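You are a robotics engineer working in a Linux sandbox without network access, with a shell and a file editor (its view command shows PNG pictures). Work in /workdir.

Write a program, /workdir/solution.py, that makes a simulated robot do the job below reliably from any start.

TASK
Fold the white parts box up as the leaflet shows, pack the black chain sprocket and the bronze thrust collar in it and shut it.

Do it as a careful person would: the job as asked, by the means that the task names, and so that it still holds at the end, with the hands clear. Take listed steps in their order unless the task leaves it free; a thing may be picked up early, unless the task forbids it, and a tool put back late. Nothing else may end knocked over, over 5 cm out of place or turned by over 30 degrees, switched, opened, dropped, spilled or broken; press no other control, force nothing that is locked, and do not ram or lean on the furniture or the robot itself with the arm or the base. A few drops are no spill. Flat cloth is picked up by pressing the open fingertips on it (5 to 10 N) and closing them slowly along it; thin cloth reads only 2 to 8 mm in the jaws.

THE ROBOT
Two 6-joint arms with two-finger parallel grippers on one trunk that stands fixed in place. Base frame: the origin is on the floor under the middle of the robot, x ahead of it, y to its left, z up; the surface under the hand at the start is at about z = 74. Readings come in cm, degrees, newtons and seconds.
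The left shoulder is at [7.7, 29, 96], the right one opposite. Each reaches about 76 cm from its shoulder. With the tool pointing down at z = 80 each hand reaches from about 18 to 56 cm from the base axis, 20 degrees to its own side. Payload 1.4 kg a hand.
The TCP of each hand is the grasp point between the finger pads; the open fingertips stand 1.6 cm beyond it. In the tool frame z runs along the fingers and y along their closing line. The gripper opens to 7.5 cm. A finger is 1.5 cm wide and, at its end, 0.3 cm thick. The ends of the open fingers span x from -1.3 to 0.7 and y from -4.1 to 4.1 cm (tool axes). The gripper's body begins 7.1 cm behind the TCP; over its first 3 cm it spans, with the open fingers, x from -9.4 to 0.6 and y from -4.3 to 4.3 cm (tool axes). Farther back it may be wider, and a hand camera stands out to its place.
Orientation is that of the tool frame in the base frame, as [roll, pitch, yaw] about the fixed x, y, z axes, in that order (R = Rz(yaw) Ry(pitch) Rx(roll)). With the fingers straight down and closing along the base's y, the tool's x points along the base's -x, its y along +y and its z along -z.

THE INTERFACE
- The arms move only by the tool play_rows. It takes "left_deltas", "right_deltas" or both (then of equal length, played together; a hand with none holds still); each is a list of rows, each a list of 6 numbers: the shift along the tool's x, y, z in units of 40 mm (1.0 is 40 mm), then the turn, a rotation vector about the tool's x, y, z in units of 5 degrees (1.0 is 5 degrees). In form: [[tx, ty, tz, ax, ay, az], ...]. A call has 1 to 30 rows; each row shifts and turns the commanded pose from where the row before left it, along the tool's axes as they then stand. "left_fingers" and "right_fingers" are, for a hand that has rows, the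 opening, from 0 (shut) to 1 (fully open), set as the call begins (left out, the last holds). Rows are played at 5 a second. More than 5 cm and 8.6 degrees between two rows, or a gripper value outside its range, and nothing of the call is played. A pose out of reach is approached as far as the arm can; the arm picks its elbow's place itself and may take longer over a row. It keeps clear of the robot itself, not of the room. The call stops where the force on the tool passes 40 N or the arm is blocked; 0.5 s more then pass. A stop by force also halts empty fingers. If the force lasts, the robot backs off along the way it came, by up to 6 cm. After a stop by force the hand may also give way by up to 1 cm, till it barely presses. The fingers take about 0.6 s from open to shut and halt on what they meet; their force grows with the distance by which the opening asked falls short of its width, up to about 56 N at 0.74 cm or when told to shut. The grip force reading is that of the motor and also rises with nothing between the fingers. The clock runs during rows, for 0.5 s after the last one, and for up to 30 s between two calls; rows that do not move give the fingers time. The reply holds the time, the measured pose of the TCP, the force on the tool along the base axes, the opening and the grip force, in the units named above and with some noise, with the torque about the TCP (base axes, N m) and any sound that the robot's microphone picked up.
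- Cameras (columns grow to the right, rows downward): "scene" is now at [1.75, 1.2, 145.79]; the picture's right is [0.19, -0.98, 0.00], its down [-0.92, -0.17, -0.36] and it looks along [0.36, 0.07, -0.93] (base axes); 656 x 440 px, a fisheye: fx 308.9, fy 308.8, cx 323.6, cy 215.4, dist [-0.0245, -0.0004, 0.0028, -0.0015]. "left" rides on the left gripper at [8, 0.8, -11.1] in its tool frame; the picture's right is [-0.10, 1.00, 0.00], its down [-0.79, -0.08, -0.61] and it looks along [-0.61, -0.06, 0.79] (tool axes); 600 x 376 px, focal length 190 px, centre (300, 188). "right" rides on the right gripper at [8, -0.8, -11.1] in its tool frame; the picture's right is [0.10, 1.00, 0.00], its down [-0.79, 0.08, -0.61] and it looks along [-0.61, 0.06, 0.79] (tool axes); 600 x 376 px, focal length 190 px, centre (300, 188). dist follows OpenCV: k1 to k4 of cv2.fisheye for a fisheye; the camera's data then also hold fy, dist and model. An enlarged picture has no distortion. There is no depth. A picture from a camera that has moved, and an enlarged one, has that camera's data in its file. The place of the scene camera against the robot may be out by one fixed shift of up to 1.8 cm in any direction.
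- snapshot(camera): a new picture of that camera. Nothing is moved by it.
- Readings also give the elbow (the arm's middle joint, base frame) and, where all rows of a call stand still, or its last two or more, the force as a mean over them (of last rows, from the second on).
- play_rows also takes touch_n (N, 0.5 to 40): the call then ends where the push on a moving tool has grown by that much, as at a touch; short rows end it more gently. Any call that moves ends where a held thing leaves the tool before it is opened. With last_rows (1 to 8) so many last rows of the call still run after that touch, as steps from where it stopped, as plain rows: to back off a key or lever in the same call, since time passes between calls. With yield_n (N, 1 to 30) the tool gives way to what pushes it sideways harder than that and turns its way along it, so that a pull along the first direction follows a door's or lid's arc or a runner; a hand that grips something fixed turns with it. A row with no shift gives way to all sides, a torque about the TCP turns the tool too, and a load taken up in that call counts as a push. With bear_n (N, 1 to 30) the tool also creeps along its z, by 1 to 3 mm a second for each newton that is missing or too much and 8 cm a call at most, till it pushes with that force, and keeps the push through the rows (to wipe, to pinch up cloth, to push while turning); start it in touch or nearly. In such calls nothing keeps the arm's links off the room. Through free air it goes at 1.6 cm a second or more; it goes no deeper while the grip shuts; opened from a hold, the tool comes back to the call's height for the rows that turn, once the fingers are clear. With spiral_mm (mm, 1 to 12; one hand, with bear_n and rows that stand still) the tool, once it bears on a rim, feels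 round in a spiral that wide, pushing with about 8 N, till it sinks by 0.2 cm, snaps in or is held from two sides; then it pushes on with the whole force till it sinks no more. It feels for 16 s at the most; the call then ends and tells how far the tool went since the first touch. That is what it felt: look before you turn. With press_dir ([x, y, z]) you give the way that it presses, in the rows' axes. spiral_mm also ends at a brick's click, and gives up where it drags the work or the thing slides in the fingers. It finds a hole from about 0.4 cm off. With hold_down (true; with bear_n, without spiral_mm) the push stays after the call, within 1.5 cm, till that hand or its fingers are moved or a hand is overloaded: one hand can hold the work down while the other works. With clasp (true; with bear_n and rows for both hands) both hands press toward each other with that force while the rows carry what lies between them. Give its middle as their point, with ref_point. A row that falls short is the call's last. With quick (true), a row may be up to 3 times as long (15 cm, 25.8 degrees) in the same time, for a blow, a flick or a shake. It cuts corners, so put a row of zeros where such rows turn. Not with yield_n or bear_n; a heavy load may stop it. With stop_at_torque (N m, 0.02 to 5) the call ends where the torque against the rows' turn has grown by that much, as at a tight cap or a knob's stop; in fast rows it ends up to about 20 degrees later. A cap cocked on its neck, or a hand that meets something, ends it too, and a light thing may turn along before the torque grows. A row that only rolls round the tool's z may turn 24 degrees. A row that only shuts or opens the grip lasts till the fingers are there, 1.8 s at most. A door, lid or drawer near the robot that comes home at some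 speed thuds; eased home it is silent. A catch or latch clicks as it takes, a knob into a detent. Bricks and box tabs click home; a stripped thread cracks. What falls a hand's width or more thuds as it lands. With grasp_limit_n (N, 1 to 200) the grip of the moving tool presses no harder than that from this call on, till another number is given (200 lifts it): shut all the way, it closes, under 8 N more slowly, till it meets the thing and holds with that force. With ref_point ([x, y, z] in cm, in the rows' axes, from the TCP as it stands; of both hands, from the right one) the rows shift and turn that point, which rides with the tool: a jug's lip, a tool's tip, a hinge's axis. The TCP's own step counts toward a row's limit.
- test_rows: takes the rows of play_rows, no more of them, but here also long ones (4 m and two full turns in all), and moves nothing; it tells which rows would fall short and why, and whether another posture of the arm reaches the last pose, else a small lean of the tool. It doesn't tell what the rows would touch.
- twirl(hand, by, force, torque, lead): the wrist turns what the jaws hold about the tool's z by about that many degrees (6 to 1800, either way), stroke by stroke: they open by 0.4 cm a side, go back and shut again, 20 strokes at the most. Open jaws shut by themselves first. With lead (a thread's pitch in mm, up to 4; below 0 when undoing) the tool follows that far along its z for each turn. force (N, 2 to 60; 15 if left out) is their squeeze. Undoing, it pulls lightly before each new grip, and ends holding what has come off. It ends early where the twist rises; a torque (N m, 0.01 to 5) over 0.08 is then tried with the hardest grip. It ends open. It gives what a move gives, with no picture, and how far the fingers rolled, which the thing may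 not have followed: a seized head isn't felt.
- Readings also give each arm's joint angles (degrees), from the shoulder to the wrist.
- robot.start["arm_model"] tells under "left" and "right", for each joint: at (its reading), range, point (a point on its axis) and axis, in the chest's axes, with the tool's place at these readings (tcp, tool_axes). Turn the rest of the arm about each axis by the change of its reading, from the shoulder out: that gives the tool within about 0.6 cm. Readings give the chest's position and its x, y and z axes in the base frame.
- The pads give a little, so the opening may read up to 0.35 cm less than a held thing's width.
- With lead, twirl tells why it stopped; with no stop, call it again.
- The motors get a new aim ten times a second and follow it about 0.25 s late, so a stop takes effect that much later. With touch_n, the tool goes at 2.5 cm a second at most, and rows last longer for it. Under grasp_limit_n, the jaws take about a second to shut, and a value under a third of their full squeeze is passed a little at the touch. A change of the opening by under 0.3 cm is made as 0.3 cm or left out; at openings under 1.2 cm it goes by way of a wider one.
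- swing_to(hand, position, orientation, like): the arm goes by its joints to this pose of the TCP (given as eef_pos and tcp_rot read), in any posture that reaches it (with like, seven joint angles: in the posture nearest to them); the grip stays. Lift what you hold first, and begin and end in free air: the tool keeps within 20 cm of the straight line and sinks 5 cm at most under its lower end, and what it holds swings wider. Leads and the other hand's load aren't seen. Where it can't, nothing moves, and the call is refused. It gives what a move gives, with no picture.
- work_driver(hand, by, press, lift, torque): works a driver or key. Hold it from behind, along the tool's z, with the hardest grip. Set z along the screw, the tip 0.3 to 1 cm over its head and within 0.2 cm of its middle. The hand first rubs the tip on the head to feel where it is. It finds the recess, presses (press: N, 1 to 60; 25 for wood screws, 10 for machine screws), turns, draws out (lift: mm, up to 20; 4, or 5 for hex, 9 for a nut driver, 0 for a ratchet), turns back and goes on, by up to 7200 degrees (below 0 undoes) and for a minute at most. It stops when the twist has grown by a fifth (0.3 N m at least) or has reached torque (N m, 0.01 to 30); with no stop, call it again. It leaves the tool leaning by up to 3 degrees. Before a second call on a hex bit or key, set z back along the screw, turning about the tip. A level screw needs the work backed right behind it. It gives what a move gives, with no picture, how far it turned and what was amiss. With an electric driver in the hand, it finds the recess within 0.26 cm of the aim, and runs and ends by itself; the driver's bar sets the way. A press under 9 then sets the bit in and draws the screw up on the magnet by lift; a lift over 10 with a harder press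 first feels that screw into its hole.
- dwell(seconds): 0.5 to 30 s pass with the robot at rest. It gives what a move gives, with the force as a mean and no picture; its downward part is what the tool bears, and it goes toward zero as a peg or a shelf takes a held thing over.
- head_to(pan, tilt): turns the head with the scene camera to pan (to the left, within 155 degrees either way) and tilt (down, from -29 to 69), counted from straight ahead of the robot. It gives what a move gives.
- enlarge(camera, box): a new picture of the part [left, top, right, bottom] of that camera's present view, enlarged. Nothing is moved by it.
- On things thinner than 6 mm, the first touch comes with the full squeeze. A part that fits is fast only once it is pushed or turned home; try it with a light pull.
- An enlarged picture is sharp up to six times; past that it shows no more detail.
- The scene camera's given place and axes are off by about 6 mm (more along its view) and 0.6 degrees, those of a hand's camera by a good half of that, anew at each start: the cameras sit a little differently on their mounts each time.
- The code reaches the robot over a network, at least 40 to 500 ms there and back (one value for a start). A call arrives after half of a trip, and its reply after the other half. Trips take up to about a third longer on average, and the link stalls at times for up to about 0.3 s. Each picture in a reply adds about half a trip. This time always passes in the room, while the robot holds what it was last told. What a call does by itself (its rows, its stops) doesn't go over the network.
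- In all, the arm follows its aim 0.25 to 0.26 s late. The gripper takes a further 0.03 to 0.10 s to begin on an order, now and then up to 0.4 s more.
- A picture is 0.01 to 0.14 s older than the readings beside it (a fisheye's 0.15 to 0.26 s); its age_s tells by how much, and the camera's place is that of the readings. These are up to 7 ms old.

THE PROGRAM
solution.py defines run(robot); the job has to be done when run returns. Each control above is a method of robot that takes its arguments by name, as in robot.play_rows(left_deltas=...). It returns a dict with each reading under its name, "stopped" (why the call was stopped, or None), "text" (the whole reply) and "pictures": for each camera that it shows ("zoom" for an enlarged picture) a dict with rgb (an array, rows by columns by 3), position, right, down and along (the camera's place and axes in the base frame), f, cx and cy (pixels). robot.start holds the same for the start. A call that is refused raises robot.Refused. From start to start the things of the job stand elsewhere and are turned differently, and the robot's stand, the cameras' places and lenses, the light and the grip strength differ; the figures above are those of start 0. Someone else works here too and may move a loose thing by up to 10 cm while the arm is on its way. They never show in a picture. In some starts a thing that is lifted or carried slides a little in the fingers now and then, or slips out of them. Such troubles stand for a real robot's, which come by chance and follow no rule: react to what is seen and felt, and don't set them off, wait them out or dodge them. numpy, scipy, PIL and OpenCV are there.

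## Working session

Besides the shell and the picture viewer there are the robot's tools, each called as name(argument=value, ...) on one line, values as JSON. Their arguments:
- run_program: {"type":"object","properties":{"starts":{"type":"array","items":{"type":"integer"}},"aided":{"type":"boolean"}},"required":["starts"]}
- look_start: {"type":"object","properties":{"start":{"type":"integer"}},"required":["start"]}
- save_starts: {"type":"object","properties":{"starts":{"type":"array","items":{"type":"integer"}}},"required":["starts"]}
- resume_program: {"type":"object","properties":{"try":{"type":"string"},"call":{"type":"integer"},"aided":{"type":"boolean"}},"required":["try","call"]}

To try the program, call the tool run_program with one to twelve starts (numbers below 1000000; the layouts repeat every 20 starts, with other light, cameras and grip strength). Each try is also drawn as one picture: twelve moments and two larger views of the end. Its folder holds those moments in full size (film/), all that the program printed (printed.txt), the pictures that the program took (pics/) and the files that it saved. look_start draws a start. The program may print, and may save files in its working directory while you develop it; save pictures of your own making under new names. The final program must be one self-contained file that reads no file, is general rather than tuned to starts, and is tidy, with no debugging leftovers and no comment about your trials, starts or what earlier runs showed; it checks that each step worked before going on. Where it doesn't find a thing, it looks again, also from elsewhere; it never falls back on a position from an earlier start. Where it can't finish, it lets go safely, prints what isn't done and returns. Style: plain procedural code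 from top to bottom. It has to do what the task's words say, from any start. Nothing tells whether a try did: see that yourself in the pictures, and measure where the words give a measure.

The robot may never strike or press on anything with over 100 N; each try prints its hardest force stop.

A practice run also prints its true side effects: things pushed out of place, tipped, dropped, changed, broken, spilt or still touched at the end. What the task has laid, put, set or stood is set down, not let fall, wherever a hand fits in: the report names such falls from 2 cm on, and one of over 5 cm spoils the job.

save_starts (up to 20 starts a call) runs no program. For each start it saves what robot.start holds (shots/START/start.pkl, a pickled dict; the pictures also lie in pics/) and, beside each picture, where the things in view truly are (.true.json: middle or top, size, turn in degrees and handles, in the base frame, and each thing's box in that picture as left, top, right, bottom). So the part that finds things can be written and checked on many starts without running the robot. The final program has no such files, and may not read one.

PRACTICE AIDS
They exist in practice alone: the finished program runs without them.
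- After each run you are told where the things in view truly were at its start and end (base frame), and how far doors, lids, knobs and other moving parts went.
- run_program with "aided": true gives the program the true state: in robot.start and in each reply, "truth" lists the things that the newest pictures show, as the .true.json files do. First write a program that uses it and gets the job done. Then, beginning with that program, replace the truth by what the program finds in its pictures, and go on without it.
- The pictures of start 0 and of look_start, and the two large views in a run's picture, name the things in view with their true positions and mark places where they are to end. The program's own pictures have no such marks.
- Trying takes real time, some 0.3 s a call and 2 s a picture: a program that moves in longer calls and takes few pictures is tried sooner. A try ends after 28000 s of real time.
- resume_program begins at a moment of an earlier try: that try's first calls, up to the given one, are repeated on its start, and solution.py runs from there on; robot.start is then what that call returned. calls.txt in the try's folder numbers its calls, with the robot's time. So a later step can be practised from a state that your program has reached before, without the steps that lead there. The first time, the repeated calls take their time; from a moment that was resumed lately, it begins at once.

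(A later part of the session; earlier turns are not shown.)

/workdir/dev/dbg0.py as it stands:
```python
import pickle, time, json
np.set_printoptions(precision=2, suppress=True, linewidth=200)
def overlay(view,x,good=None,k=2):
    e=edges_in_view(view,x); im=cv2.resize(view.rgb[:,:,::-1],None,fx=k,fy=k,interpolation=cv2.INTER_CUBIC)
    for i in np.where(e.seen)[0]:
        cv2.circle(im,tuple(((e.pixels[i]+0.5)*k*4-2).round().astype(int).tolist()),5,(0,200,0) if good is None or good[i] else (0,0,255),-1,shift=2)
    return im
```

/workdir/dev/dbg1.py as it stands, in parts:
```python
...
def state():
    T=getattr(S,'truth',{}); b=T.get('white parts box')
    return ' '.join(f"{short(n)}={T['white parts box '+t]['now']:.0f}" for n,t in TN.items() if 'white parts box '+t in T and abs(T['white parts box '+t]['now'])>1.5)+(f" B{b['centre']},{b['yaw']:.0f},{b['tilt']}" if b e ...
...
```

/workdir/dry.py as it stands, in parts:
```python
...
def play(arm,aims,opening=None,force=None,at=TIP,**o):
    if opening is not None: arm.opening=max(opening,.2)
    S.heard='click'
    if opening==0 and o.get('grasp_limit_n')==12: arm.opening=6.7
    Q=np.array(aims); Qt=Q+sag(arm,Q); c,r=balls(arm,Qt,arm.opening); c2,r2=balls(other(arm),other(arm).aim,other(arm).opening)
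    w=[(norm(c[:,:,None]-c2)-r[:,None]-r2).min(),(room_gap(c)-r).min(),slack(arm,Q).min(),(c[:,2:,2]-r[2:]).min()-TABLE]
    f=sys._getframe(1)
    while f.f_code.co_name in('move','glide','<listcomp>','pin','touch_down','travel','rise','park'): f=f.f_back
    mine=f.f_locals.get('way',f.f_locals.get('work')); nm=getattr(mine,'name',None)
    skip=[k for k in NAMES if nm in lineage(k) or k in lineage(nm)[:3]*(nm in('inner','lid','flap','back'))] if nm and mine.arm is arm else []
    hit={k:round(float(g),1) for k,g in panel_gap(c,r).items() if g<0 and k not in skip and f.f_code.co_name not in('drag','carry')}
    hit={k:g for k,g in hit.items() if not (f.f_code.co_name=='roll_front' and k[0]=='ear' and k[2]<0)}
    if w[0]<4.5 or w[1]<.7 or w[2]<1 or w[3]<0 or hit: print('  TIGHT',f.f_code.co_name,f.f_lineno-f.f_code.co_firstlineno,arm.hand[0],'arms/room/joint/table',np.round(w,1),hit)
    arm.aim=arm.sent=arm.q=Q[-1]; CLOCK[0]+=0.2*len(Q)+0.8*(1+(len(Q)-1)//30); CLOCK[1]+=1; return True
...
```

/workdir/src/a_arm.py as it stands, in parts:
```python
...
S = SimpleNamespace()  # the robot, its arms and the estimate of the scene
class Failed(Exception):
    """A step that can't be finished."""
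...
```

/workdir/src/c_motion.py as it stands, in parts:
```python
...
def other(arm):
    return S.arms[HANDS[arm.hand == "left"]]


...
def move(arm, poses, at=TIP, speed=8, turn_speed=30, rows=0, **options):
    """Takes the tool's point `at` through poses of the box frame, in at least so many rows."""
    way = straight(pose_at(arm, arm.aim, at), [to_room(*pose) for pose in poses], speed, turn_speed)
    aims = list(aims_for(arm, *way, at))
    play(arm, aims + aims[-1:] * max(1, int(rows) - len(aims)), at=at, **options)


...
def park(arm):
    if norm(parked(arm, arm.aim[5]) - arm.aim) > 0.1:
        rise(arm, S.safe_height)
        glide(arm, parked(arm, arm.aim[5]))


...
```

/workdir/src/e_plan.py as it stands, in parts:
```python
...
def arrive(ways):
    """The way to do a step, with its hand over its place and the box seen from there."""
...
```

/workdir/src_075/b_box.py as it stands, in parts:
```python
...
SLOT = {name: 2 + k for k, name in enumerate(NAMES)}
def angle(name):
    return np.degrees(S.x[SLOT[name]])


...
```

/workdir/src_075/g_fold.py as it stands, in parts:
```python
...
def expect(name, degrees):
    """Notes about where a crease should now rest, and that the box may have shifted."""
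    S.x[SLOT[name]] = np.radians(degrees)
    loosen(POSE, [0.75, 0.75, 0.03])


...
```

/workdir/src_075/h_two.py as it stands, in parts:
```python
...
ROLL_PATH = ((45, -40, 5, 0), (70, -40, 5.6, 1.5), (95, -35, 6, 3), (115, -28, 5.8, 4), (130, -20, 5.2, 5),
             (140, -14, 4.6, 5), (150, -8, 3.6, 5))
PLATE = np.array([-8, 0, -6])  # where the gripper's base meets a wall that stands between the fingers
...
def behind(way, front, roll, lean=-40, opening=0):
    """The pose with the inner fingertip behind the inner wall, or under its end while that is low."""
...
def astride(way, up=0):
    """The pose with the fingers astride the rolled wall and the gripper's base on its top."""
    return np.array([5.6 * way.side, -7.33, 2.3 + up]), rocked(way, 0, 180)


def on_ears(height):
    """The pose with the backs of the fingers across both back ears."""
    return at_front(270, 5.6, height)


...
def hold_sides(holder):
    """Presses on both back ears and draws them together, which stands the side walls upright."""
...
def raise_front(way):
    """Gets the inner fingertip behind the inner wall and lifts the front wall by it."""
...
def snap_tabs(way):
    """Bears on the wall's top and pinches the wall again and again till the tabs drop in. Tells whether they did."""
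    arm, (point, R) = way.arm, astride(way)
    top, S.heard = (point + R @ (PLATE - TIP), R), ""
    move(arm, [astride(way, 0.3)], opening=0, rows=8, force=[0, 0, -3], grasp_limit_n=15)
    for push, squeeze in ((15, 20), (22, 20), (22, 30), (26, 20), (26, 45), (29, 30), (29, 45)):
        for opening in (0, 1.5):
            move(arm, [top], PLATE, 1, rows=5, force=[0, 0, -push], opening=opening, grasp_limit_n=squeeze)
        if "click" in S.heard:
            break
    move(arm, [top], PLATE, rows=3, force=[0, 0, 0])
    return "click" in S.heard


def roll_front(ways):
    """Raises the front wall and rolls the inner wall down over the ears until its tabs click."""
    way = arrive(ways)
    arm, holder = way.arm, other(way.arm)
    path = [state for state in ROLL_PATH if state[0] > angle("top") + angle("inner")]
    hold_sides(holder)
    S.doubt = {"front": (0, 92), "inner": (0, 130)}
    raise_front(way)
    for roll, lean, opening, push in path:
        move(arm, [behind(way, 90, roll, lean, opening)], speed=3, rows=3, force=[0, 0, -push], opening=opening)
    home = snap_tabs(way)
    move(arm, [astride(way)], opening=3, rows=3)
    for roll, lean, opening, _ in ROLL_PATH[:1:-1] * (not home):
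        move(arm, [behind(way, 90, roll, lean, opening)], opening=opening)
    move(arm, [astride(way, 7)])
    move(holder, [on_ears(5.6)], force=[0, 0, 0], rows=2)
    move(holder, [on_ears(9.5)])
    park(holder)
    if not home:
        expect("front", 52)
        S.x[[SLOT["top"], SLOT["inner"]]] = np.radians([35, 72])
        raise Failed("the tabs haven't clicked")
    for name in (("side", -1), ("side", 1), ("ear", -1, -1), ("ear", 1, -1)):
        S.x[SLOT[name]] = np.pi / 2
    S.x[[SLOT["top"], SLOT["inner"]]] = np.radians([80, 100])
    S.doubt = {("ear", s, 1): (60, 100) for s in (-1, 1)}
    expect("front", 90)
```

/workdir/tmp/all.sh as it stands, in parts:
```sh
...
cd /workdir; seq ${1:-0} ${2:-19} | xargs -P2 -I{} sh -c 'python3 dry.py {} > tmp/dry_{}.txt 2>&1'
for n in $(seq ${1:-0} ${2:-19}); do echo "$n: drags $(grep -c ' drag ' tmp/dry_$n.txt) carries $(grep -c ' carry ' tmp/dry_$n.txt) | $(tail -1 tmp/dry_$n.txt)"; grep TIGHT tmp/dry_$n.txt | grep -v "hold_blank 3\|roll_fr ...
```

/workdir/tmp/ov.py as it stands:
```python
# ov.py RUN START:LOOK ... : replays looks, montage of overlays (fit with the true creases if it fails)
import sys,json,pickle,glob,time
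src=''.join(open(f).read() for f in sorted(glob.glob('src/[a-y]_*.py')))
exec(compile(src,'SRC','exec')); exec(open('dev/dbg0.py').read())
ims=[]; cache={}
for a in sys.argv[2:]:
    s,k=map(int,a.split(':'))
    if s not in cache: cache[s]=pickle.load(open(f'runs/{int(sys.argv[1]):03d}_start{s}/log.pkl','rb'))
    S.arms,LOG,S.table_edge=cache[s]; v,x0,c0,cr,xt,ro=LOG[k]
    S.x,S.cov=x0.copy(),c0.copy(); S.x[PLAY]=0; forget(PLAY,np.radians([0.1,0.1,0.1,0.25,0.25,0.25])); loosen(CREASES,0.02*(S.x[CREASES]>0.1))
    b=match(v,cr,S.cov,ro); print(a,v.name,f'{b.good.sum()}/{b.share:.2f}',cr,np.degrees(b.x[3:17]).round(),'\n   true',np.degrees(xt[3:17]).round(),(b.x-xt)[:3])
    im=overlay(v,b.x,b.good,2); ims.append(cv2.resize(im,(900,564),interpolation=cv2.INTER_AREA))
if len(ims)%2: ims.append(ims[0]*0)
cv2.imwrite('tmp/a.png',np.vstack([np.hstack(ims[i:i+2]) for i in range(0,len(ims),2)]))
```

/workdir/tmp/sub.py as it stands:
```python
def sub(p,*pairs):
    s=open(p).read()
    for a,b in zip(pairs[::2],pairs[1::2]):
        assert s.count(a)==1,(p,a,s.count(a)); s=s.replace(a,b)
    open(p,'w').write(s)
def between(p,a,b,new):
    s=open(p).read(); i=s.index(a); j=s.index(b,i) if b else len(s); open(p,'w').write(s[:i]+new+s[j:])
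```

```bash
cd /workdir; export OMP_NUM_THREADS=1; cat > tmp/e6.py <<'EOF'
import sys; sys.path.insert(0,'tmp')
from sub import *
p='src/h_two.py'
sub(p,'''        for opening in (0, 1.5):
            move(arm, [top], PLATE, 1, rows=5, force=[0, 0, -push], opening=opening, grasp_limit_n=squeeze)
''','''        for opening in (0, 1.5):
            with suppress(Failed):
                move(arm, [top], PLATE, 1, rows=5, force=[0, 0, -push], opening=opening, grasp_limit_n=squeeze)
''')
between(p,'def roll_front',None,'''def roll_over(way):
    """Raises the front wall and rolls the inner wall down over the ears until its tabs click."""
    arm, holder = way.arm, other(way.arm)
    path = [state for state in ROLL_PATH if state[0] > angle("top") + angle("inner")]
    hold_sides(holder)
    S.doubt = {"front": (0, 92), "inner": (0, 130)}
    raise_front(way)
    S.x[[SLOT["front"], SLOT["top"], SLOT["inner"]]] = np.radians([52, 35, 72])  # where they spring back to
    for roll, lean, opening, push in path:
        move(arm, [behind(way, 90, roll, lean, opening)], speed=3, rows=3, force=[0, 0, -push], opening=opening)
    home = snap_tabs(way)
    move(arm, [astride(way)], opening=3, rows=3)
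    for roll, lean, opening, _ in ROLL_PATH[:1:-1] * (not home):
        move(arm, [behind(way, 90, roll, lean, opening)], opening=opening)
    move(arm, [astride(way, 7)])
    move(holder, [on_ears(5.6)], force=[0, 0, 0], rows=2)
    move(holder, [on_ears(9.5)])
    park(holder)
    if not home:
        raise Failed("the tabs haven't clicked")


def roll_front(ways):
    """Makes the double front wall, unless it stands already: without its tabs it would lean far out."""
    way = arrive(ways)
    if angle("front") < 85:
        roll_over(way)
    for name in (("side", -1), ("side", 1), ("ear", -1, -1), ("ear", 1, -1)):
        S.x[SLOT[name]] = np.pi / 2
    S.x[[SLOT["top"], SLOT["inner"]]] = np.radians([84, 96])
    S.doubt = {("ear", s, 1): (60, 100) for s in (-1, 1)}
    expect("front", 90)
''')
sub('dry.py',"f.f_code.co_name=='roll_front'","f.f_code.co_name in('roll_over','snap_tabs')")
sub('tmp/all.sh','roll_front"','roll_front\\|push_flap\\|raise_front"')
EOF
python3 tmp/e6.py; bash tmp/all.sh | cut -c1-110 | awk '!/drags/ || !/shut_lid/'; python3 tmp/ov.py 76 22:37 35:35 | grep -v true | cut -c1-60; grep -h "roll_front\|tabs" runs/076_start*/printed.txt | sort | uniq -c; for s in 11 18 19 25 27 30; do grep -A3 "CHECKPOINT 8" runs/076_start$s/trace.txt | head -1 | cut -c1-90; done
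```

```text
  TIGHT roll_over 11 r arms/room/joint/table [ 8.3  7.6 22.7  3.2] {'front': -0.1, 'inner': -0.8}
  TIGHT roll_over 14 r arms/room/joint/table [ 8.4  8.5 11.7  4.6] {'inner': -0.6}
  TIGHT roll_over 9 r arms/room/joint/table [ 8.9  7.8 29.7  3.4] {'top': -0.2, 'inner': -0.7}
  TIGHT roll_over 9 r arms/room/joint/table [ 9.   7.2 35.2  3.1] {'front': -0.5, 'top': -0.7, 'inner': -0.8}
  TIGHT roll_over 11 r arms/room/joint/table [ 8.3  7.8 21.3  3.2] {'front': -0.1, 'inner': -0.8}
  TIGHT roll_over 14 r arms/room/joint/table [ 8.4  8.7 10.4  4.6] {'inner': -0.6}
  TIGHT roll_over 9 r arms/room/joint/table [ 8.9  8.  28.1  3.4] {'top': -0.2, 'inner': -0.7}
  TIGHT roll_over 9 r arms/room/joint/table [ 9.   7.5 33.3  3.1] {'front': -0.5, 'top': -0.7, 'inner': -0.8}
  TIGHT press_home 7 l arms/room/joint/table [12.6  0.5 36.   5.8] {}
  TIGHT press_home 8 l arms/room/joint/table [12.7  0.5 36.3  6.1] {}
  TIGHT roll_over 11 r arms/room/joint/table [ 8.3  8.7 21.2  3.2] {'front': -0.1, 'inner': -0.8}
  TIGHT roll_over 14 r arms/room/joint/table [ 8.4  9.5 10.3  4.6] {'inner': -0.6}
  TIGHT roll_over 11 r arms/room/joint/table [ 8.3  7.9 20.7  3.2] {'front': -0.1, 'inner': -0.8}
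  TIGHT roll_over 14 r arms/room/joint/table [8.4 8.8 9.8 4.6] {'inner': -0.6}
  TIGHT roll_over 9 r arms/room/joint/table [ 8.9  8.2 27.3  3.4] {'top': -0.2, 'inner': -0.7}
  TIGHT roll_over 9 r arms/room/joint/table [ 9.   7.7 32.3  3.1] {'front': -0.5, 'top': -0.7, 'inner': -0.8}
  TIGHT roll_over 11 r arms/room/joint/table [ 8.3  7.9 20.7  3.2] {'front': -0.1, 'inner': -0.8}
  TIGHT roll_over 14 r arms/room/joint/table [8.4 8.8 9.8 4.6] {'inner': -0.6}
  TIGHT roll_over 9 r arms/room/joint/table [ 8.9  8.2 27.2  3.4] {'top': -0.2, 'inner': -0.7}
  TIGHT roll_over 9 r arms/room/joint/table [ 9.   7.7 32.3  3.1] {'front': -0.5, 'top': -0.7, 'inner': -0.8}
  TIGHT roll_over 11 r arms/room/joint/table [ 8.3  7.8 21.3  3.2] {'front': -0.1, 'inner': -0.8}
  TIGHT roll_over 14 r arms/room/joint/table [ 8.4  8.7 10.4  4.6] {'inner': -0.6}
  TIGHT roll_over 9 r arms/room/joint/table [ 8.9  8.  28.1  3.4] {'top': -0.2, 'inner': -0.7}
  TIGHT roll_over 9 r arms/room/joint/table [ 9.   7.5 33.3  3.1] {'front': -0.5, 'top': -0.7, 'inner': -0.8}
  TIGHT roll_over 11 r arms/room/joint/table [ 8.3  7.8 21.4  3.2] {'front': -0.1, 'inner': -0.8}
  TIGHT roll_over 14 r arms/room/joint/table [ 8.4  8.7 10.4  4.6] {'inner': -0.6}
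  TIGHT roll_over 9 r arms/room/joint/table [ 8.9  8.  28.1  3.4] {'top': -0.2, 'inner': -0.7}
  TIGHT roll_over 9 r arms/room/joint/table [ 9.   7.5 33.3  3.1] {'front': -0.5, 'top': -0.7, 'inner': -0.8}
  TIGHT roll_over 11 r arms/room/joint/table [ 8.3  7.6 22.7  3.2] {'front': -0.1, 'inner': -0.8}
  TIGHT roll_over 14 r arms/room/joint/table [ 8.4  8.5 11.8  4.6] {'inner': -0.6}
  TIGHT roll_over 9 r arms/room/joint/table [ 8.9  7.8 29.7  3.4] {'top': -0.2, 'inner': -0.7}
  TIGHT roll_over 9 r arms/room/joint/table [ 9.   7.2 35.2  3.1] {'front': -0.5, 'top': -0.7, 'inner': -0.8}
  TIGHT roll_over 11 r arms/room/joint/table [ 8.3  8.2 19.3  3.2] {'front': -0.1, 'inner': -0.8}
  TIGHT roll_over 14 r arms/room/joint/table [8.4 9.  8.5 4.6] {'inner': -0.6}
  TIGHT roll_over 9 r arms/room/joint/table [ 8.9  8.4 25.6  3.4] {'top': -0.2, 'inner': -0.7}
  TIGHT roll_over 9 r arms/room/joint/table [ 9.   8.  30.4  3.1] {'front': -0.5, 'top': -0.7, 'inner': -0.8}
  TIGHT roll_over 11 r arms/room/joint/table [ 8.3  7.6 22.7  3.2] {'front': -0.1, 'inner': -0.8}
  TIGHT roll_over 14 r arms/room/joint/table [ 8.4  8.5 11.7  4.6] {'inner': -0.6}
  TIGHT roll_over 9 r arms/room/joint/table [ 8.9  7.8 29.7  3.4] {'top': -0.2, 'inner': -0.7}
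  TIGHT roll_over 9 r arms/room/joint/table [ 9.   7.2 35.2  3.1] {'front': -0.5, 'top': -0.7, 'inner': -0.8}
  TIGHT roll_over 11 r arms/room/joint/table [ 8.3  7.7 22.   3.2] {'front': -0.1, 'inner': -0.8}
  TIGHT roll_over 14 r arms/room/joint/table [ 8.4  8.6 11.1  4.6] {'inner': -0.6}
  TIGHT roll_over 9 r arms/room/joint/table [ 8.9  7.9 28.9  3.4] {'top': -0.2, 'inner': -0.7}
  TIGHT roll_over 9 r arms/room/joint/table [ 9.   7.3 34.2  3.1] {'front': -0.5, 'top': -0.7, 'inner': -0.8}
  TIGHT roll_over 11 r arms/room/joint/table [ 8.2 10.2 21.6  3.2] {'front': -0.1, 'inner': -0.8}
  TIGHT roll_over 14 r arms/room/joint/table [ 8.5 10.4 10.7  4.6] {'inner': -0.6}
  TIGHT roll_over 9 r arms/room/joint/table [ 8.9 10.7 28.8  3.4] {'top': -0.2, 'inner': -0.7}
  TIGHT roll_over 9 r arms/room/joint/table [ 9.   9.8 34.5  3.1] {'front': -0.5, 'top': -0.7, 'inner': -0.8}
  TIGHT roll_over 11 r arms/room/joint/table [ 8.2  9.3 28.   3.2] {'front': -0.1, 'inner': -0.8}
  TIGHT roll_over 14 r arms/room/joint/table [ 8.5 10.1 16.6  4.6] {'inner': -0.6}
  TIGHT roll_over 9 r arms/room/joint/table [ 8.9  9.1 34.5  3.4] {'top': -0.2, 'inner': -0.7}
  TIGHT roll_over 9 r arms/room/joint/table [ 9.   8.3 39.7  3.1] {'front': -0.5, 'top': -0.7, 'inner': -0.8}
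  TIGHT press_home 7 l arms/room/joint/table [12.6  0.5 36.   5.8] {}
  TIGHT press_home 8 l arms/room/joint/table [12.7  0.5 36.2  6.1] {}
  TIGHT roll_over 11 r arms/room/joint/table [ 8.3  8.7 21.2  3.2] {'front': -0.1, 'inner': -0.8}
  TIGHT roll_over 14 r arms/room/joint/table [ 8.4  9.5 10.3  4.6] {'inner': -0.6}
  TIGHT roll_over 11 r arms/room/joint/table [ 8.2  9.8 18.8  3.2] {'front': -0.1, 'inner': -0.8}
  TIGHT roll_over 14 r arms/room/joint/table [ 8.4 10.1  8.   4.6] {'inner': -0.6}
  TIGHT roll_over 9 r arms/room/joint/table [ 8.9  9.9 26.4  3.4] {'top': -0.2, 'inner': -0.7}
  TIGHT roll_over 9 r arms/room/joint/table [ 9.   9.2 32.3  3.1] {'front': -0.5, 'top': -0.7, 'inner': -0.8}
  TIGHT roll_over 11 r arms/room/joint/table [ 8.3  7.9 20.7  3.2] {'front': -0.1, 'inner': -0.8}
  TIGHT roll_over 14 r arms/room/joint/table [8.4 8.8 9.8 4.6] {'inner': -0.6}
  TIGHT roll_over 9 r arms/room/joint/table [ 8.9  8.2 27.3  3.4] {'top': -0.2, 'inner': -0.7}
  TIGHT roll_over 9 r arms/room/joint/table [ 9.   7.7 32.3  3.1] {'front': -0.5, 'top': -0.7, 'inner': -0.8}
  TIGHT roll_over 11 r arms/room/joint/table [ 8.3  7.7 22.   3.2] {'front': -0.1, 'inner': -0.8}
  TIGHT roll_over 14 r arms/room/joint/table [ 8.4  8.6 11.1  4.6] {'inner': -0.6}
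  TIGHT roll_over 9 r arms/room/joint/table [ 8.9  7.9 28.9  3.4] {'top': -0.2, 'inner': -0.7}
  TIGHT roll_over 9 r arms/room/joint/table [ 9.   7.3 34.3  3.1] {'front': -0.5, 'top': -0.7, 'inner': -0.8}
  TIGHT roll_over 11 r arms/room/joint/table [ 8.2 10.2 21.5  3.2] {'front': -0.1, 'inner': -0.8}
  TIGHT roll_over 14 r arms/room/joint/table [ 8.5 10.4 10.6  4.6] {'inner': -0.6}
  TIGHT roll_over 9 r arms/room/joint/table [ 8.9 10.7 28.8  3.4] {'top': -0.2, 'inner': -0.7}
  TIGHT roll_over 9 r arms/room/joint/table [ 9.   9.8 34.4  3.1] {'front': -0.5, 'top': -0.7, 'inner': -0.8}
  TIGHT roll_over 11 l arms/room/joint/table [ 7.9 11.1 25.8  3.2] {'front': -0.1, 'inner': -0.8}
  TIGHT roll_over 14 l arms/room/joint/table [ 8.3 11.3 14.3  4.6] {'inner': -0.6}
  TIGHT roll_over 9 l arms/room/joint/table [ 8.7 11.3 28.9  3.4] {'top': -0.2, 'inner': -0.7}
  TIGHT roll_over 9 l arms/room/joint/table [ 8.8 11.4 31.2  3.1] {'front': -0.5, 'top': -0.7, 'inner': -0.7}
  TIGHT press_home 7 l arms/room/joint/table [12.6  0.5 36.   5.8] {}
  TIGHT press_home 8 l arms/room/joint/table [12.7  0.5 36.2  6.1] {}
  TIGHT roll_over 11 r arms/room/joint/table [ 8.3  8.7 21.2  3.2] {'front': -0.1, 'inner': -0.8}
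  TIGHT roll_over 14 r arms/room/joint/table [ 8.4  9.5 10.3  4.6] {'inner': -0.6}
22:37 right 140/0.93 {} [-0. -0. 23.  0.  0.  0. 75. -0. 85.
35:35 right 138/0.94 {} [-0. -0. 23. -0. -0.  0. 76.  0. 87.
      1 FAILED the tabs haven't clicked
== 768 #347 CHECKPOINT 8 front=90 top=79 inner=100 s-=89 e--=90 e-+=86 s+=89 e+-=90 e++=86
== 851 #441 CHECKPOINT 8 front=90 top=80 inner=99 s-=89 e--=90 e-+=86 s+=89 e+-=90 e++=86 
== 717 #330 CHECKPOINT 8 front=90 top=82 inner=97 s-=90 e--=90 e-+=86 s+=89 e+-=90 e++=86 
== 656 #309 CHECKPOINT 8 front=90 top=89 inner=90 s-=91 e--=90 e-+=85 s+=89 e+-=90 e++=86 
== 771 #337 CHECKPOINT 8 front=90 top=82 inner=97 s-=89 e--=90 e-+=86 s+=89 e+-=90 e++=86 
== 635 #346 CHECKPOINT 8 front=90 top=90 inner=89 s-=91 e--=90 e-+=84 s+=89 e+-=90 e++=87 
```

```bash
cd /workdir && ls && wc -l src/*.py && cat tmp/run_all.py && cat b.sh
```

```text
b.sh
ck.py
dev
dry.py
mont.py
pics
runs
shots
solution.py
src
src_038
src_039
src_041
src_042
src_048
src_049
src_058
src_075
start0
tmp
tr.sh
trace.txt
  136 src/a_arm.py
  100 src/b_box.py
  183 src/c_motion.py
  288 src/d_vision.py
  139 src/e_plan.py
  142 src/f_look.py
  164 src/g_fold.py
  206 src/h_two.py
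  136 src/k_pack.py
  194 src/l_lid.py
   17 src/m_steps.py
   34 src/n_main.py
   19 src/z_run.py
 1758 total
def run(robot):
    global RETRY, AIDED
    RETRY=True; AIDED=False
    finish(lambda:(begin(robot),do_steps(0,99)))
#!/bin/bash
# dev build: all parts + debugging aids + stdin
cd /workdir; cat src/[a-y]_*.py dev/dbg0.py dev/dbg1.py - > solution.py
```

```bash
cd /workdir && cat src/a_arm.py src/b_box.py src/c_motion.py
```

```text
"""Folds the white parts box, packs the sprocket and the collar in it and shuts it.

Lengths are in cm. The box frame has its origin on the table under the middle of the
box's floor, u across the box, v towards the lid and w up.
"""
from contextlib import suppress
from functools import partial
from itertools import product
from types import SimpleNamespace

import cv2
import numpy as np
from scipy.ndimage import map_coordinates
from scipy.spatial.transform import Rotation

TABLE = 74.0
HANDS = ("left", "right")
S = SimpleNamespace()  # the robot, its arms and the estimate of the scene


class Failed(Exception):
    """A step that can't be finished."""


# ---------------------------------------------------------------- arm geometry

JOINTS = [0, 1, 3, 4, 5, 6]  # the real joints among the seven that are read
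OPEN = 7.5


def spin(axis, angle):
    """Rotation about x, y or z (0, 1, 2) by an angle or an array of angles."""
    R = np.zeros(np.shape(angle) + (3, 3))
    i, j = (axis + 1) % 3, (axis + 2) % 3
    R[..., axis, axis] = 1
    R[..., i, i] = R[..., j, j] = np.cos(angle)
    R[..., j, i] = np.sin(angle)
    R[..., i, j] = -np.sin(angle)
    return R


def matrix(vector):
    return Rotation.from_rotvec(vector).as_matrix()


def rotvec(R):
    return Rotation.from_matrix(R).as_rotvec()


def norm(vectors):
    return np.linalg.norm(vectors, axis=-1)


def make_arm(start, hand):
    """Link lengths and joint ranges from the robot's own arm model."""
    model = start["arm_model"][hand]
    point, axis = np.array(model["point"])[JOINTS], np.array(model["axis"])[JOINTS]
    at = np.radians(model["at"])[JOINTS]
    wrist = point[5] + (point[4] - point[5]) @ axis[5] * axis[5]
    fore = point[3] - point[2]
    return SimpleNamespace(
        hand=hand,
        loaded=False,
        adrift=False,
        sign=axis[0, 2],
        base=np.r_[point[0, :2], point[1, 2]] + np.round(start["chest position"], 1),
        links=np.array([norm((point[1] - point[0])[:2]), norm(point[2] - point[1]),
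                        norm(fore), norm(wrist - point[3])]),
        bend=at[1] + at[2] - np.arctan2(norm(fore[:2]), fore[2]),
        wrist=np.array(model["tool_axes"]) @ (wrist - model["tcp"]),
        limits=np.radians(model["range"])[JOINTS])


def forward(arm, q):
    """The joints' points and axes, the TCP and the tool's axes for joint angles q (..., 6)."""
    q1, q2, q3, q4, q5, q6 = np.moveaxis(q, -1, 0)
    plane = spin(2, arm.sign * q1)
    points = [arm.base + 0 * plane[..., 0]]
    for length, pitch in zip(arm.links, (np.pi / 2, q2, q2 + q3 - arm.bend, q2 + q3 + q4)):
        points.append(points[-1] + length * (plane @ spin(1, pitch))[..., 2])
    pitched = plane @ spin(1, q2 + q3 + q4)
    R = pitched @ spin(0, arm.sign * (q5 - np.pi / 2)) @ spin(2, arm.sign * q6)
    axes = [arm.sign * plane[..., 2], plane[..., 1], plane[..., 1], plane[..., 1],
            arm.sign * pitched[..., 0], arm.sign * R[..., 2]]
    return np.stack(points + points[-1:], -2), np.stack(axes, -2), points[-1] - R @ arm.wrist, R


def inverse(arm, p, R):
    """Joint angles for TCP poses, without regard to the joints' ranges."""
    shoulder, upper, fore, drop = arm.links
    W = p + R @ arm.wrist - arm.base
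    azimuth = np.arctan2(W[..., 1], W[..., 0])
    M = spin(2, -azimuth) @ R
    pitch = np.arctan2(M[..., 0, 2], M[..., 2, 2]) % (2 * np.pi)
    r = norm(W[..., :2]) - shoulder - drop * np.sin(pitch)
    z = W[..., 2] - drop * np.cos(pitch)
    elbow = np.arccos(np.clip((r * r + z * z - upper ** 2 - fore ** 2) / (2 * upper * fore), -1, 1))
    q2 = np.arctan2(r, z) - np.arctan2(fore * np.sin(elbow), upper + fore * np.cos(elbow))
    q3 = elbow + arm.bend
    return np.stack([arm.sign * azimuth, q2, q3, pitch - q2 - q3,
                     np.pi / 2 - arm.sign * np.arcsin(M[..., 1, 2]),
                     arm.sign * np.arctan2(M[..., 1, 0], M[..., 1, 1])], -1)


def slack(arm, q):
    """How far (degrees) the joints are from their stops and the elbow from being stretched."""
    room = np.minimum(q - arm.limits[:, 0], arm.limits[:, 1] - q).min(-1)
    return np.degrees(np.minimum(room, q[..., 2] - arm.bend - 0.25))


def sag(arm, q):
    """By how much the links hang off the motors' angles under their weight."""
    points, axes, p, R = forward(arm, q)
    tool = p + R @ [-4.4, 0, -10]
    loads = np.stack([tool, points[..., 3, :], tool, tool, tool, tool], -2)
    torque = (np.cross(loads - points, [0, 0, -0.01]) * axes).sum(-1)
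    return np.radians([0, 3, 0, 8.5, 6, 0]) * torque


def balls(arm, q, opening):
    """Spheres (x, y, z, radius) that fill out the gripper, the wrist and the arm."""
    finger = [(0.05, 0.12, 1.2, 0.45), (0.1, 0.3, -1, 0.6), (-2, 0.3, -1, 0.6), (-0.2, 0.6, -3.5, 0.9),
              (-2.2, 0.6, -3.5, 0.9), (-4.2, 0.6, -3.5, 0.9), (-0.5, 1.2, -6, 1.2), (-3.2, 1.2, -6, 1.2),
              (-5.8, 1.2, -6, 1.2), (-8.4, 1.2, -6.4, 1.2)]
    tool = [(x, side * (opening / 2 + y), z, r) for x, y, z, r in finger for side in (1, -1)]
    tool += [(x, y, -8.6, 1.5) for x in (-8.2, -5.7, -3.2, -0.7) for y in (-3.4, 0, 3.4)]
    tool += [(-4.4, 0, z, 3.2) for z in (-11, -14, -17)]
    tool = np.array(tool + [(8.7, 0, -12, 1.8), (1.5, 0, -12.3, 0.6), (4.5, 0, -12.3, 0.6)])
    points, axes, p, R = forward(arm, q)
    shoulder, elbow, knuckle, wrist = np.moveaxis(points[..., 1:5, :], -2, 0)
    centres = [wrist - 2.4 * arm.sign * axes[..., 4, :], (wrist + knuckle) / 2]
    centres += [elbow + (knuckle - elbow) * t for t in np.linspace(0, 1, 7)]
    centres += [shoulder + (elbow - shoulder) * t for t in (0.3, 0.5, 0.7, 0.85)]
    centres = np.concatenate([p[..., None, :] + tool[:, :3] @ np.swapaxes(R, -1, -2),
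                              np.stack(centres, -2)], -2)
    return centres, np.r_[tool[:, 3], 3.0, 3.0, [3.5] * 11]


# ---------------------------------------------------------------- the blank

HALF_CARD = 0.15


def mirrored(half):
    return half + [(-u, v) for u, v in reversed(half)]


def make_panels():
    """Each panel: its parent, a point on its crease, the way it lies from there, its outline."""
    panels = {
        "floor": (None, (0, 0), (0, 1), mirrored([(7.65, -7.65), (7.65, 7.65)])),
        "front": ("floor", (0, -7.65), (0, -1), mirrored([(7.82, -13.19), (7.82, -7.65)])),
        "top": ("front", (0, -13.19), (0, -1), mirrored([(7.45, -13.84), (7.45, -13.19)])),
        "inner": ("top", (0, -13.84), (0, -1), mirrored([(7.1, -19.2), (7.42, -13.84)])),
        "back": ("floor", (0, 7.65), (0, 1), mirrored([(7.66, 7.65), (7.66, 13.14)])),
        "lid": ("back", (0, 13.14), (0, 1), mirrored([(7.25, 13.14), (7.25, 27.49)])),
        "flap": ("lid", (0, 27.49), (0, 1), mirrored([(6.76, 27.49), (5.56, 32.2)]))}
    side = [(7.65, -7.35), (13.17, -7.35), (13.17, 7.35), (7.65, 7.35)]
    ear = [(8.0, 7.35), (12.98, 7.35), (12.98, 11.33), (11.98, 13.35), (8.0, 13.35)]
    wing = [(7.22, 13.84), (8.14, 14.04), (9.23, 14.77), (10.57, 16.43), (11.9, 19.0), (11.9, 25.05),
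            (7.22, 26.89)]
    for s in (-1, 1):
        panels["side", s] = ("floor", (s * 7.65, 0), (s, 0), np.array(side)[::s] * (s, 1))
        panels["wing", s] = ("lid", (s * 7.22, 0), (s, 0), np.array(wing)[::s] * (s, 1))
        for t in (-1, 1):
            panels["ear", s, t] = (("side", s), (0, t * 7.35), (0, t), np.array(ear)[::s * t] * (s, t))
    return panels


PANELS = make_panels()
NAMES = list(PANELS)


def lineage(name):
    return [] if name is None else [name] + lineage(PANELS[name][0])


MOVES = np.array([[crease in lineage(name) for crease in NAMES] for name in NAMES])


def list_edges(step=0.5):
    """Points along the floor's slots, both rims of all cut edges and the creases; their normals and panels."""
    points, normals = [], []
    for s in (-1, 1):
        points += [(s * u, -7 - 0.24 * t, HALF_CARD) for u in np.arange(2.8, 5.7, step) for t in (-1, 1)]
        normals += [(0, t, 0) for _ in np.arange(2.8, 5.7, step) for t in (-1, 1)]
        points += [(s * 4.2 - 1.8 * t, -7, HALF_CARD) for t in (-1, 1)] * 4
        normals += [(t, 0, 0) for t in (-1, 1)] * 4
    owners = [0] * len(points)
    for k, (name, (_, _, _, outline)) in enumerate(PANELS.items()):
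        creases = [PANELS[other][1:3] for other in NAMES[1:] if name in (other, PANELS[other][0])]
        for a, b in zip(np.array(outline), np.roll(outline, -1, axis=0)):
            length = norm(b - a)
            folded = any(max(abs((a - at) @ out), abs((b - at) @ out)) < 0.1 for at, out in creases)
            count = int(length / step / (1 + 0.5 * folded)) * (length > 1)
            for t in (np.arange(count) + 0.8) / (count + 0.6):
                u, v = a + (b - a) * t
                tab = name == "inner" and v < -19.19 and 2.2 < abs(u) < 6.1
                if not tab or 2.8 < abs(u) < 5.5:
                    for w in (0,) if folded else (HALF_CARD, -HALF_CARD):
                        points.append((u, v - 0.3 * tab, w))
                        normals.append(((b - a)[1] / length, (a - b)[0] / length, 0))
                        owners.append(k)
    return np.array(points), np.array(normals), np.array(owners)


EDGE, EDGE_OUT, EDGE_PANEL = list_edges()
EDGE_FOLDED = EDGE[:, 2] == 0

# The estimate: the box's x, y and yaw, its creases' angles, each arm's joint offsets and camera
# mount, the scene camera's mount, and the play of the joints in the newest picture.
POSE = slice(0, 3)
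CREASES = slice(3, 17)
MOUNT = {"left": slice(17, 29), "right": slice(29, 41), "scene": slice(41, 47)}
PLAY = slice(47, 53)
SLOT = {name: 2 + k for k, name in enumerate(NAMES)}


def angle(name):
    return np.degrees(S.x[SLOT[name]])


def panel_frames(x):
    """For each panel, the rotation and shift from the flat blank to the room, and its crease."""
    turns, shifts = [spin(2, x[2])], [np.array([x[0], x[1], TABLE + HALF_CARD])]
    axes, pivots = [np.array([0, 0, 1.0])], [shifts[0]]
    for name in NAMES[1:]:
        parent, at, out, _ = PANELS[name]
        R, t = turns[NAMES.index(parent)], shifts[NAMES.index(parent)]
        at, axis = np.array([*at, 0]), np.array([out[1], -out[0], 0.0])
        fold = spin(int(out[0] != 0), x[SLOT[name]] * axis.sum())
        turns.append(R @ fold)
        shifts.append(t + R @ (at - fold @ at))
        axes.append(R @ axis)
        pivots.append(t + R @ at)
    return np.array(turns), np.array(shifts), np.array(axes), np.array(pivots)


# ---------------------------------------------------------------- moving the arms

LAG_UP = np.radians([0.42, 1.12, 0.85, 1.25, 1.1, 0.9])  # how far friction makes the joints trail
LAG_DOWN = np.radians([0.45, 1.45, 1.05, 1.3, 1.1, 1.0])
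BACKLASH = np.array([0.42, 0.08, 0.04, 0.03, 0.13, 0.07])  # the links trail by this share of it again
STIFFNESS = np.array([70, 80, 80, 10, 10, 10]) * 100.0  # N cm per radian
DOWN = np.diag([-1.0, 1, -1])
TIP = np.array([0.05, 0, 1.6])  # between the fingertips, in the tool frame


def other(arm):
    return S.arms[HANDS[arm.hand == "left"]]


def read(reply):
    """Takes in the readings of a reply."""
    for hand, arm in S.arms.items():
        R = Rotation.from_euler("xyz", reply[hand + "_tcp_rot"], degrees=True).as_matrix()
        arm.q = inverse(arm, np.array(reply[hand + "_eef_pos"]), R)
        arm.opening, arm.felt = reply[hand + "_opening"], np.array(reply[hand + "_force"])
        if reply["stopped"]:
            arm.sent, arm.adrift = arm.q, True
    return reply


def to_room(points, R):
    """Poses in the box frame as poses in the room."""
    turn = spin(2, S.x[2])
    return np.array(points, float) @ turn.T + [S.x[0], S.x[1], TABLE], turn @ R


def to_box(point, R):
    turn = spin(2, S.x[2])
    return (point - [S.x[0], S.x[1], TABLE]) @ turn, turn.T @ R


def aims_for(arm, points, R, at=TIP):
    """The joint readings at which the tool's point `at` truly is at these poses in the room."""
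    q = inverse(arm, points - R @ at, R)
    return q - S.x[MOUNT[arm.hand]][:6] - sag(arm, q)


def pose_at(arm, aim, at=TIP):
    _, _, p, R = forward(arm, link_angles(arm, aim, 0, S.x))
    return p + R @ at, R


def where(arm, at=TIP):
    """Where a point of the tool is now, in the box frame."""
    _, _, p, R = forward(arm, link_angles(arm, arm.q, arm.sent - arm.q, S.x))
    return (p + R @ at - [S.x[0], S.x[1], TABLE]) @ spin(2, S.x[2])


def straight(start, poses, speed, turn_speed):
    """A pose for each row along straight lines from start through these poses."""
    points, turns = [], []
    for (p0, R0), (p1, R1) in zip([start] + poses, poses):
        turn = rotvec(R0.T @ R1)
        count = int(max(norm(p1 - p0) / speed, np.degrees(norm(turn)) / turn_speed) * 5) + 1
        shares = np.arange(1, count + 1)[:, None] / count
        points.append(p0 + (p1 - p0) * shares)
        turns.append(R0 @ matrix(turn * shares))
    return np.concatenate(points), np.concatenate(turns)


def rows_for(arm, aims, force=None, at=TIP):
    """The rows that run the joints through these aims, leading them by their lag and by the force to be given."""
    if slack(arm, np.array(aims)).min() < -2:
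        raise Failed(f"a pose is out of the {arm.hand} arm's reach")
    start_force = arm.force
    arm.force = start_force if force is None else spin(2, S.x[2]) @ force
    rows, (_, _, p0, R0) = [], forward(arm, arm.sent)
    for k, aim in enumerate(aims):
        points, axes, p, R = forward(arm, aim)
        push = start_force + (arm.force - start_force) * (k + 1) / len(aims)
        give = np.cross(axes, p + R @ at - points) @ push / STIFFNESS
        arm.lag = np.clip(arm.lag + 12 * (aim - arm.aim), -LAG_DOWN, LAG_UP)
        arm.aim, arm.sent = aim, np.clip(aim + arm.lag * (1 + BACKLASH) + give, *arm.limits.T)
        for p1, R1 in zip(*straight((p0, R0), [forward(arm, arm.sent)[2:]], 24, 42)):
            rows.append(np.r_[(p1 - p0) @ R0 / 4, np.degrees(rotvec(R0.T @ R1)) / 5].tolist())
            p0, R0 = p1, R1
    return rows


def play(arm, aims, opening=None, force=None, at=TIP, **options):
    """Runs an arm through these aims and checks that it gets there."""
    start_force, rows = arm.force, rows_for(arm, aims, force, at)
    if opening is not None:
        options = {arm.hand + "_fingers": float(np.clip(opening / OPEN, 0, 1)), "grasp_limit_n": 200, **options}
    for k in range(0, len(rows), 30):
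        reply = read(S.robot.play_rows(**{arm.hand + "_deltas": rows[k:k + 30]}, **options))
        S.heard += reply["text"]
        if "left the tool" in str(reply["stopped"]) and not arm.loaded:  # card that bends away between the fingers
            if norm(other(arm).force):
                play(other(arm), [other(arm).aim] * 2)
            return play(arm, aims[np.argmin(norm(np.array(aims) - arm.q)):], at=at, **options)
        if reply["stopped"]:
            arrived = norm(pose_at(arm, arm.q)[0] - pose_at(arm, arm.aim)[0]) < 1.6
            if arrived and "blocked" in reply["stopped"] and norm(start_force) + norm(arm.force) > 3:
                return  # a pressing hand counts as blocked
            arm.aim, arm.force = arm.q, np.zeros(3)
            raise Failed(f"the {arm.hand} hand stopped short: {reply['stopped']}")
        arm.adrift |= "out of reach" in reply["text"]
    if "out of reach" in reply["text"] and norm(pose_at(arm, arm.q)[0] - pose_at(arm, arm.aim)[0]) > 3:
        raise Failed(f"the {arm.hand} hand can't get there")


def move(arm, poses, at=TIP, speed=8, turn_speed=30, rows=0, **options):
    """Takes the tool's point `at` through poses of the box frame, in at least so many rows."""
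    way = straight(pose_at(arm, arm.aim, at), [to_room(*pose) for pose in poses], speed, turn_speed)
    aims = list(aims_for(arm, *way, at))
    play(arm, aims + aims[-1:] * max(1, int(rows) - len(aims)), at=at, **options)


def swing(arm, aim):
    """Goes there by the robot's own means, which also sets the commanded pose anew."""
    _, _, p, R = forward(arm, aim)
    try:
        read(S.robot.swing_to(hand=arm.hand, position=p.tolist(), like=np.insert(np.degrees(aim), 2, 0).tolist(),
                              orientation=Rotation.from_matrix(R).as_euler("xyz", degrees=True).tolist()))
    except S.robot.Refused as refusal:
        raise Failed(f"the {arm.hand} arm finds no way: {refusal}") from refusal
    arm.sent, arm.aim, arm.force, arm.adrift = aim, arm.q, np.zeros(3), False
    arm.lag = np.clip(aim - arm.q, -LAG_DOWN, LAG_UP)


def glide(arm, aim, **options):
    """Goes there through free air, all joints turning evenly; the arm draws back where something is in its way."""
    distance = norm(forward(arm, aim)[2] - forward(arm, arm.aim)[2])
    shares = np.linspace(0, 1, int(max(distance / 4, np.degrees(abs(aim - arm.aim).max()) / 7)) + 2)[1:, None]
    bows = np.arange(4)[:, None, None] * np.sin(np.pi * shares) * np.radians([0, -9, 6, 1, 0, 0])
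    paths = arm.aim + (aim - arm.aim) * shares + bows
    centres, radii = balls(arm, paths, OPEN)
    ease = np.minimum((room_gap(centres) - radii).min(2), slack(arm, paths))
    path = paths[np.argmax(np.minimum(ease, 2).sum(1) - 0.3 * np.arange(4))]
    play(arm, list(path) + [aim], force=np.zeros(3), **options)


def pointing(heading, lean=0, towards=0):
    """The tool pointing down, its camera towards heading, its top leaning that way (degrees)."""
    axis = spin(2, np.radians(towards))[:, 1]
    return matrix(axis * np.radians(lean)) @ spin(2, np.radians(heading + 180)) @ DOWN


def rise(arm, height):
    """Lifts the fingertips straight up to that height over the table, if they are lower."""
    point, R = pose_at(arm, arm.aim)
    if point[2] < TABLE + height - 0.5:
        aims = aims_for(arm, *straight((point, R), [(np.r_[point[:2], TABLE + height], R)], 12, 30))
        play(arm, list(np.clip(aims, *(arm.limits + [0.03, -0.03]).T)), force=np.zeros(3))


def parked(arm, wrist):
    """The joints with the hand out of the way at its own side, the last one at this angle."""
    return np.r_[inverse(arm, np.array([27, -38 * arm.sign, 99.0]), DOWN)[:5], wrist]


def park(arm):
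    if norm(parked(arm, arm.aim[5]) - arm.aim) > 0.1:
        rise(arm, S.safe_height)
        glide(arm, parked(arm, arm.aim[5]))


def travel(arm, point, R, opening, alone=True):
    """Takes a hand over the box's walls to a pose above them."""
    goal = aims_for(arm, *to_room(point, R))
    if alone:
        park(other(arm))
    elif abs(goal[5] - arm.aim[5]) > 0.5:
        glide(arm, parked(arm, goal[5]))
    if norm(pose_at(arm, goal)[0] - pose_at(arm, arm.aim)[0]) > 7 or norm(goal - arm.aim) > 0.5:
        rise(arm, S.safe_height)
    glide(arm, goal, opening=opening)
    if arm.adrift:
        swing(arm, goal)


def touch_down(arm, pose, force, **options):
    """Comes down gently on this pose and presses with that force."""
    move(arm, [(pose[0] + [0, 0, 1], pose[1])], **options)
    move(arm, [pose], speed=1.5, force=[0, 0, -force], rows=6)
```

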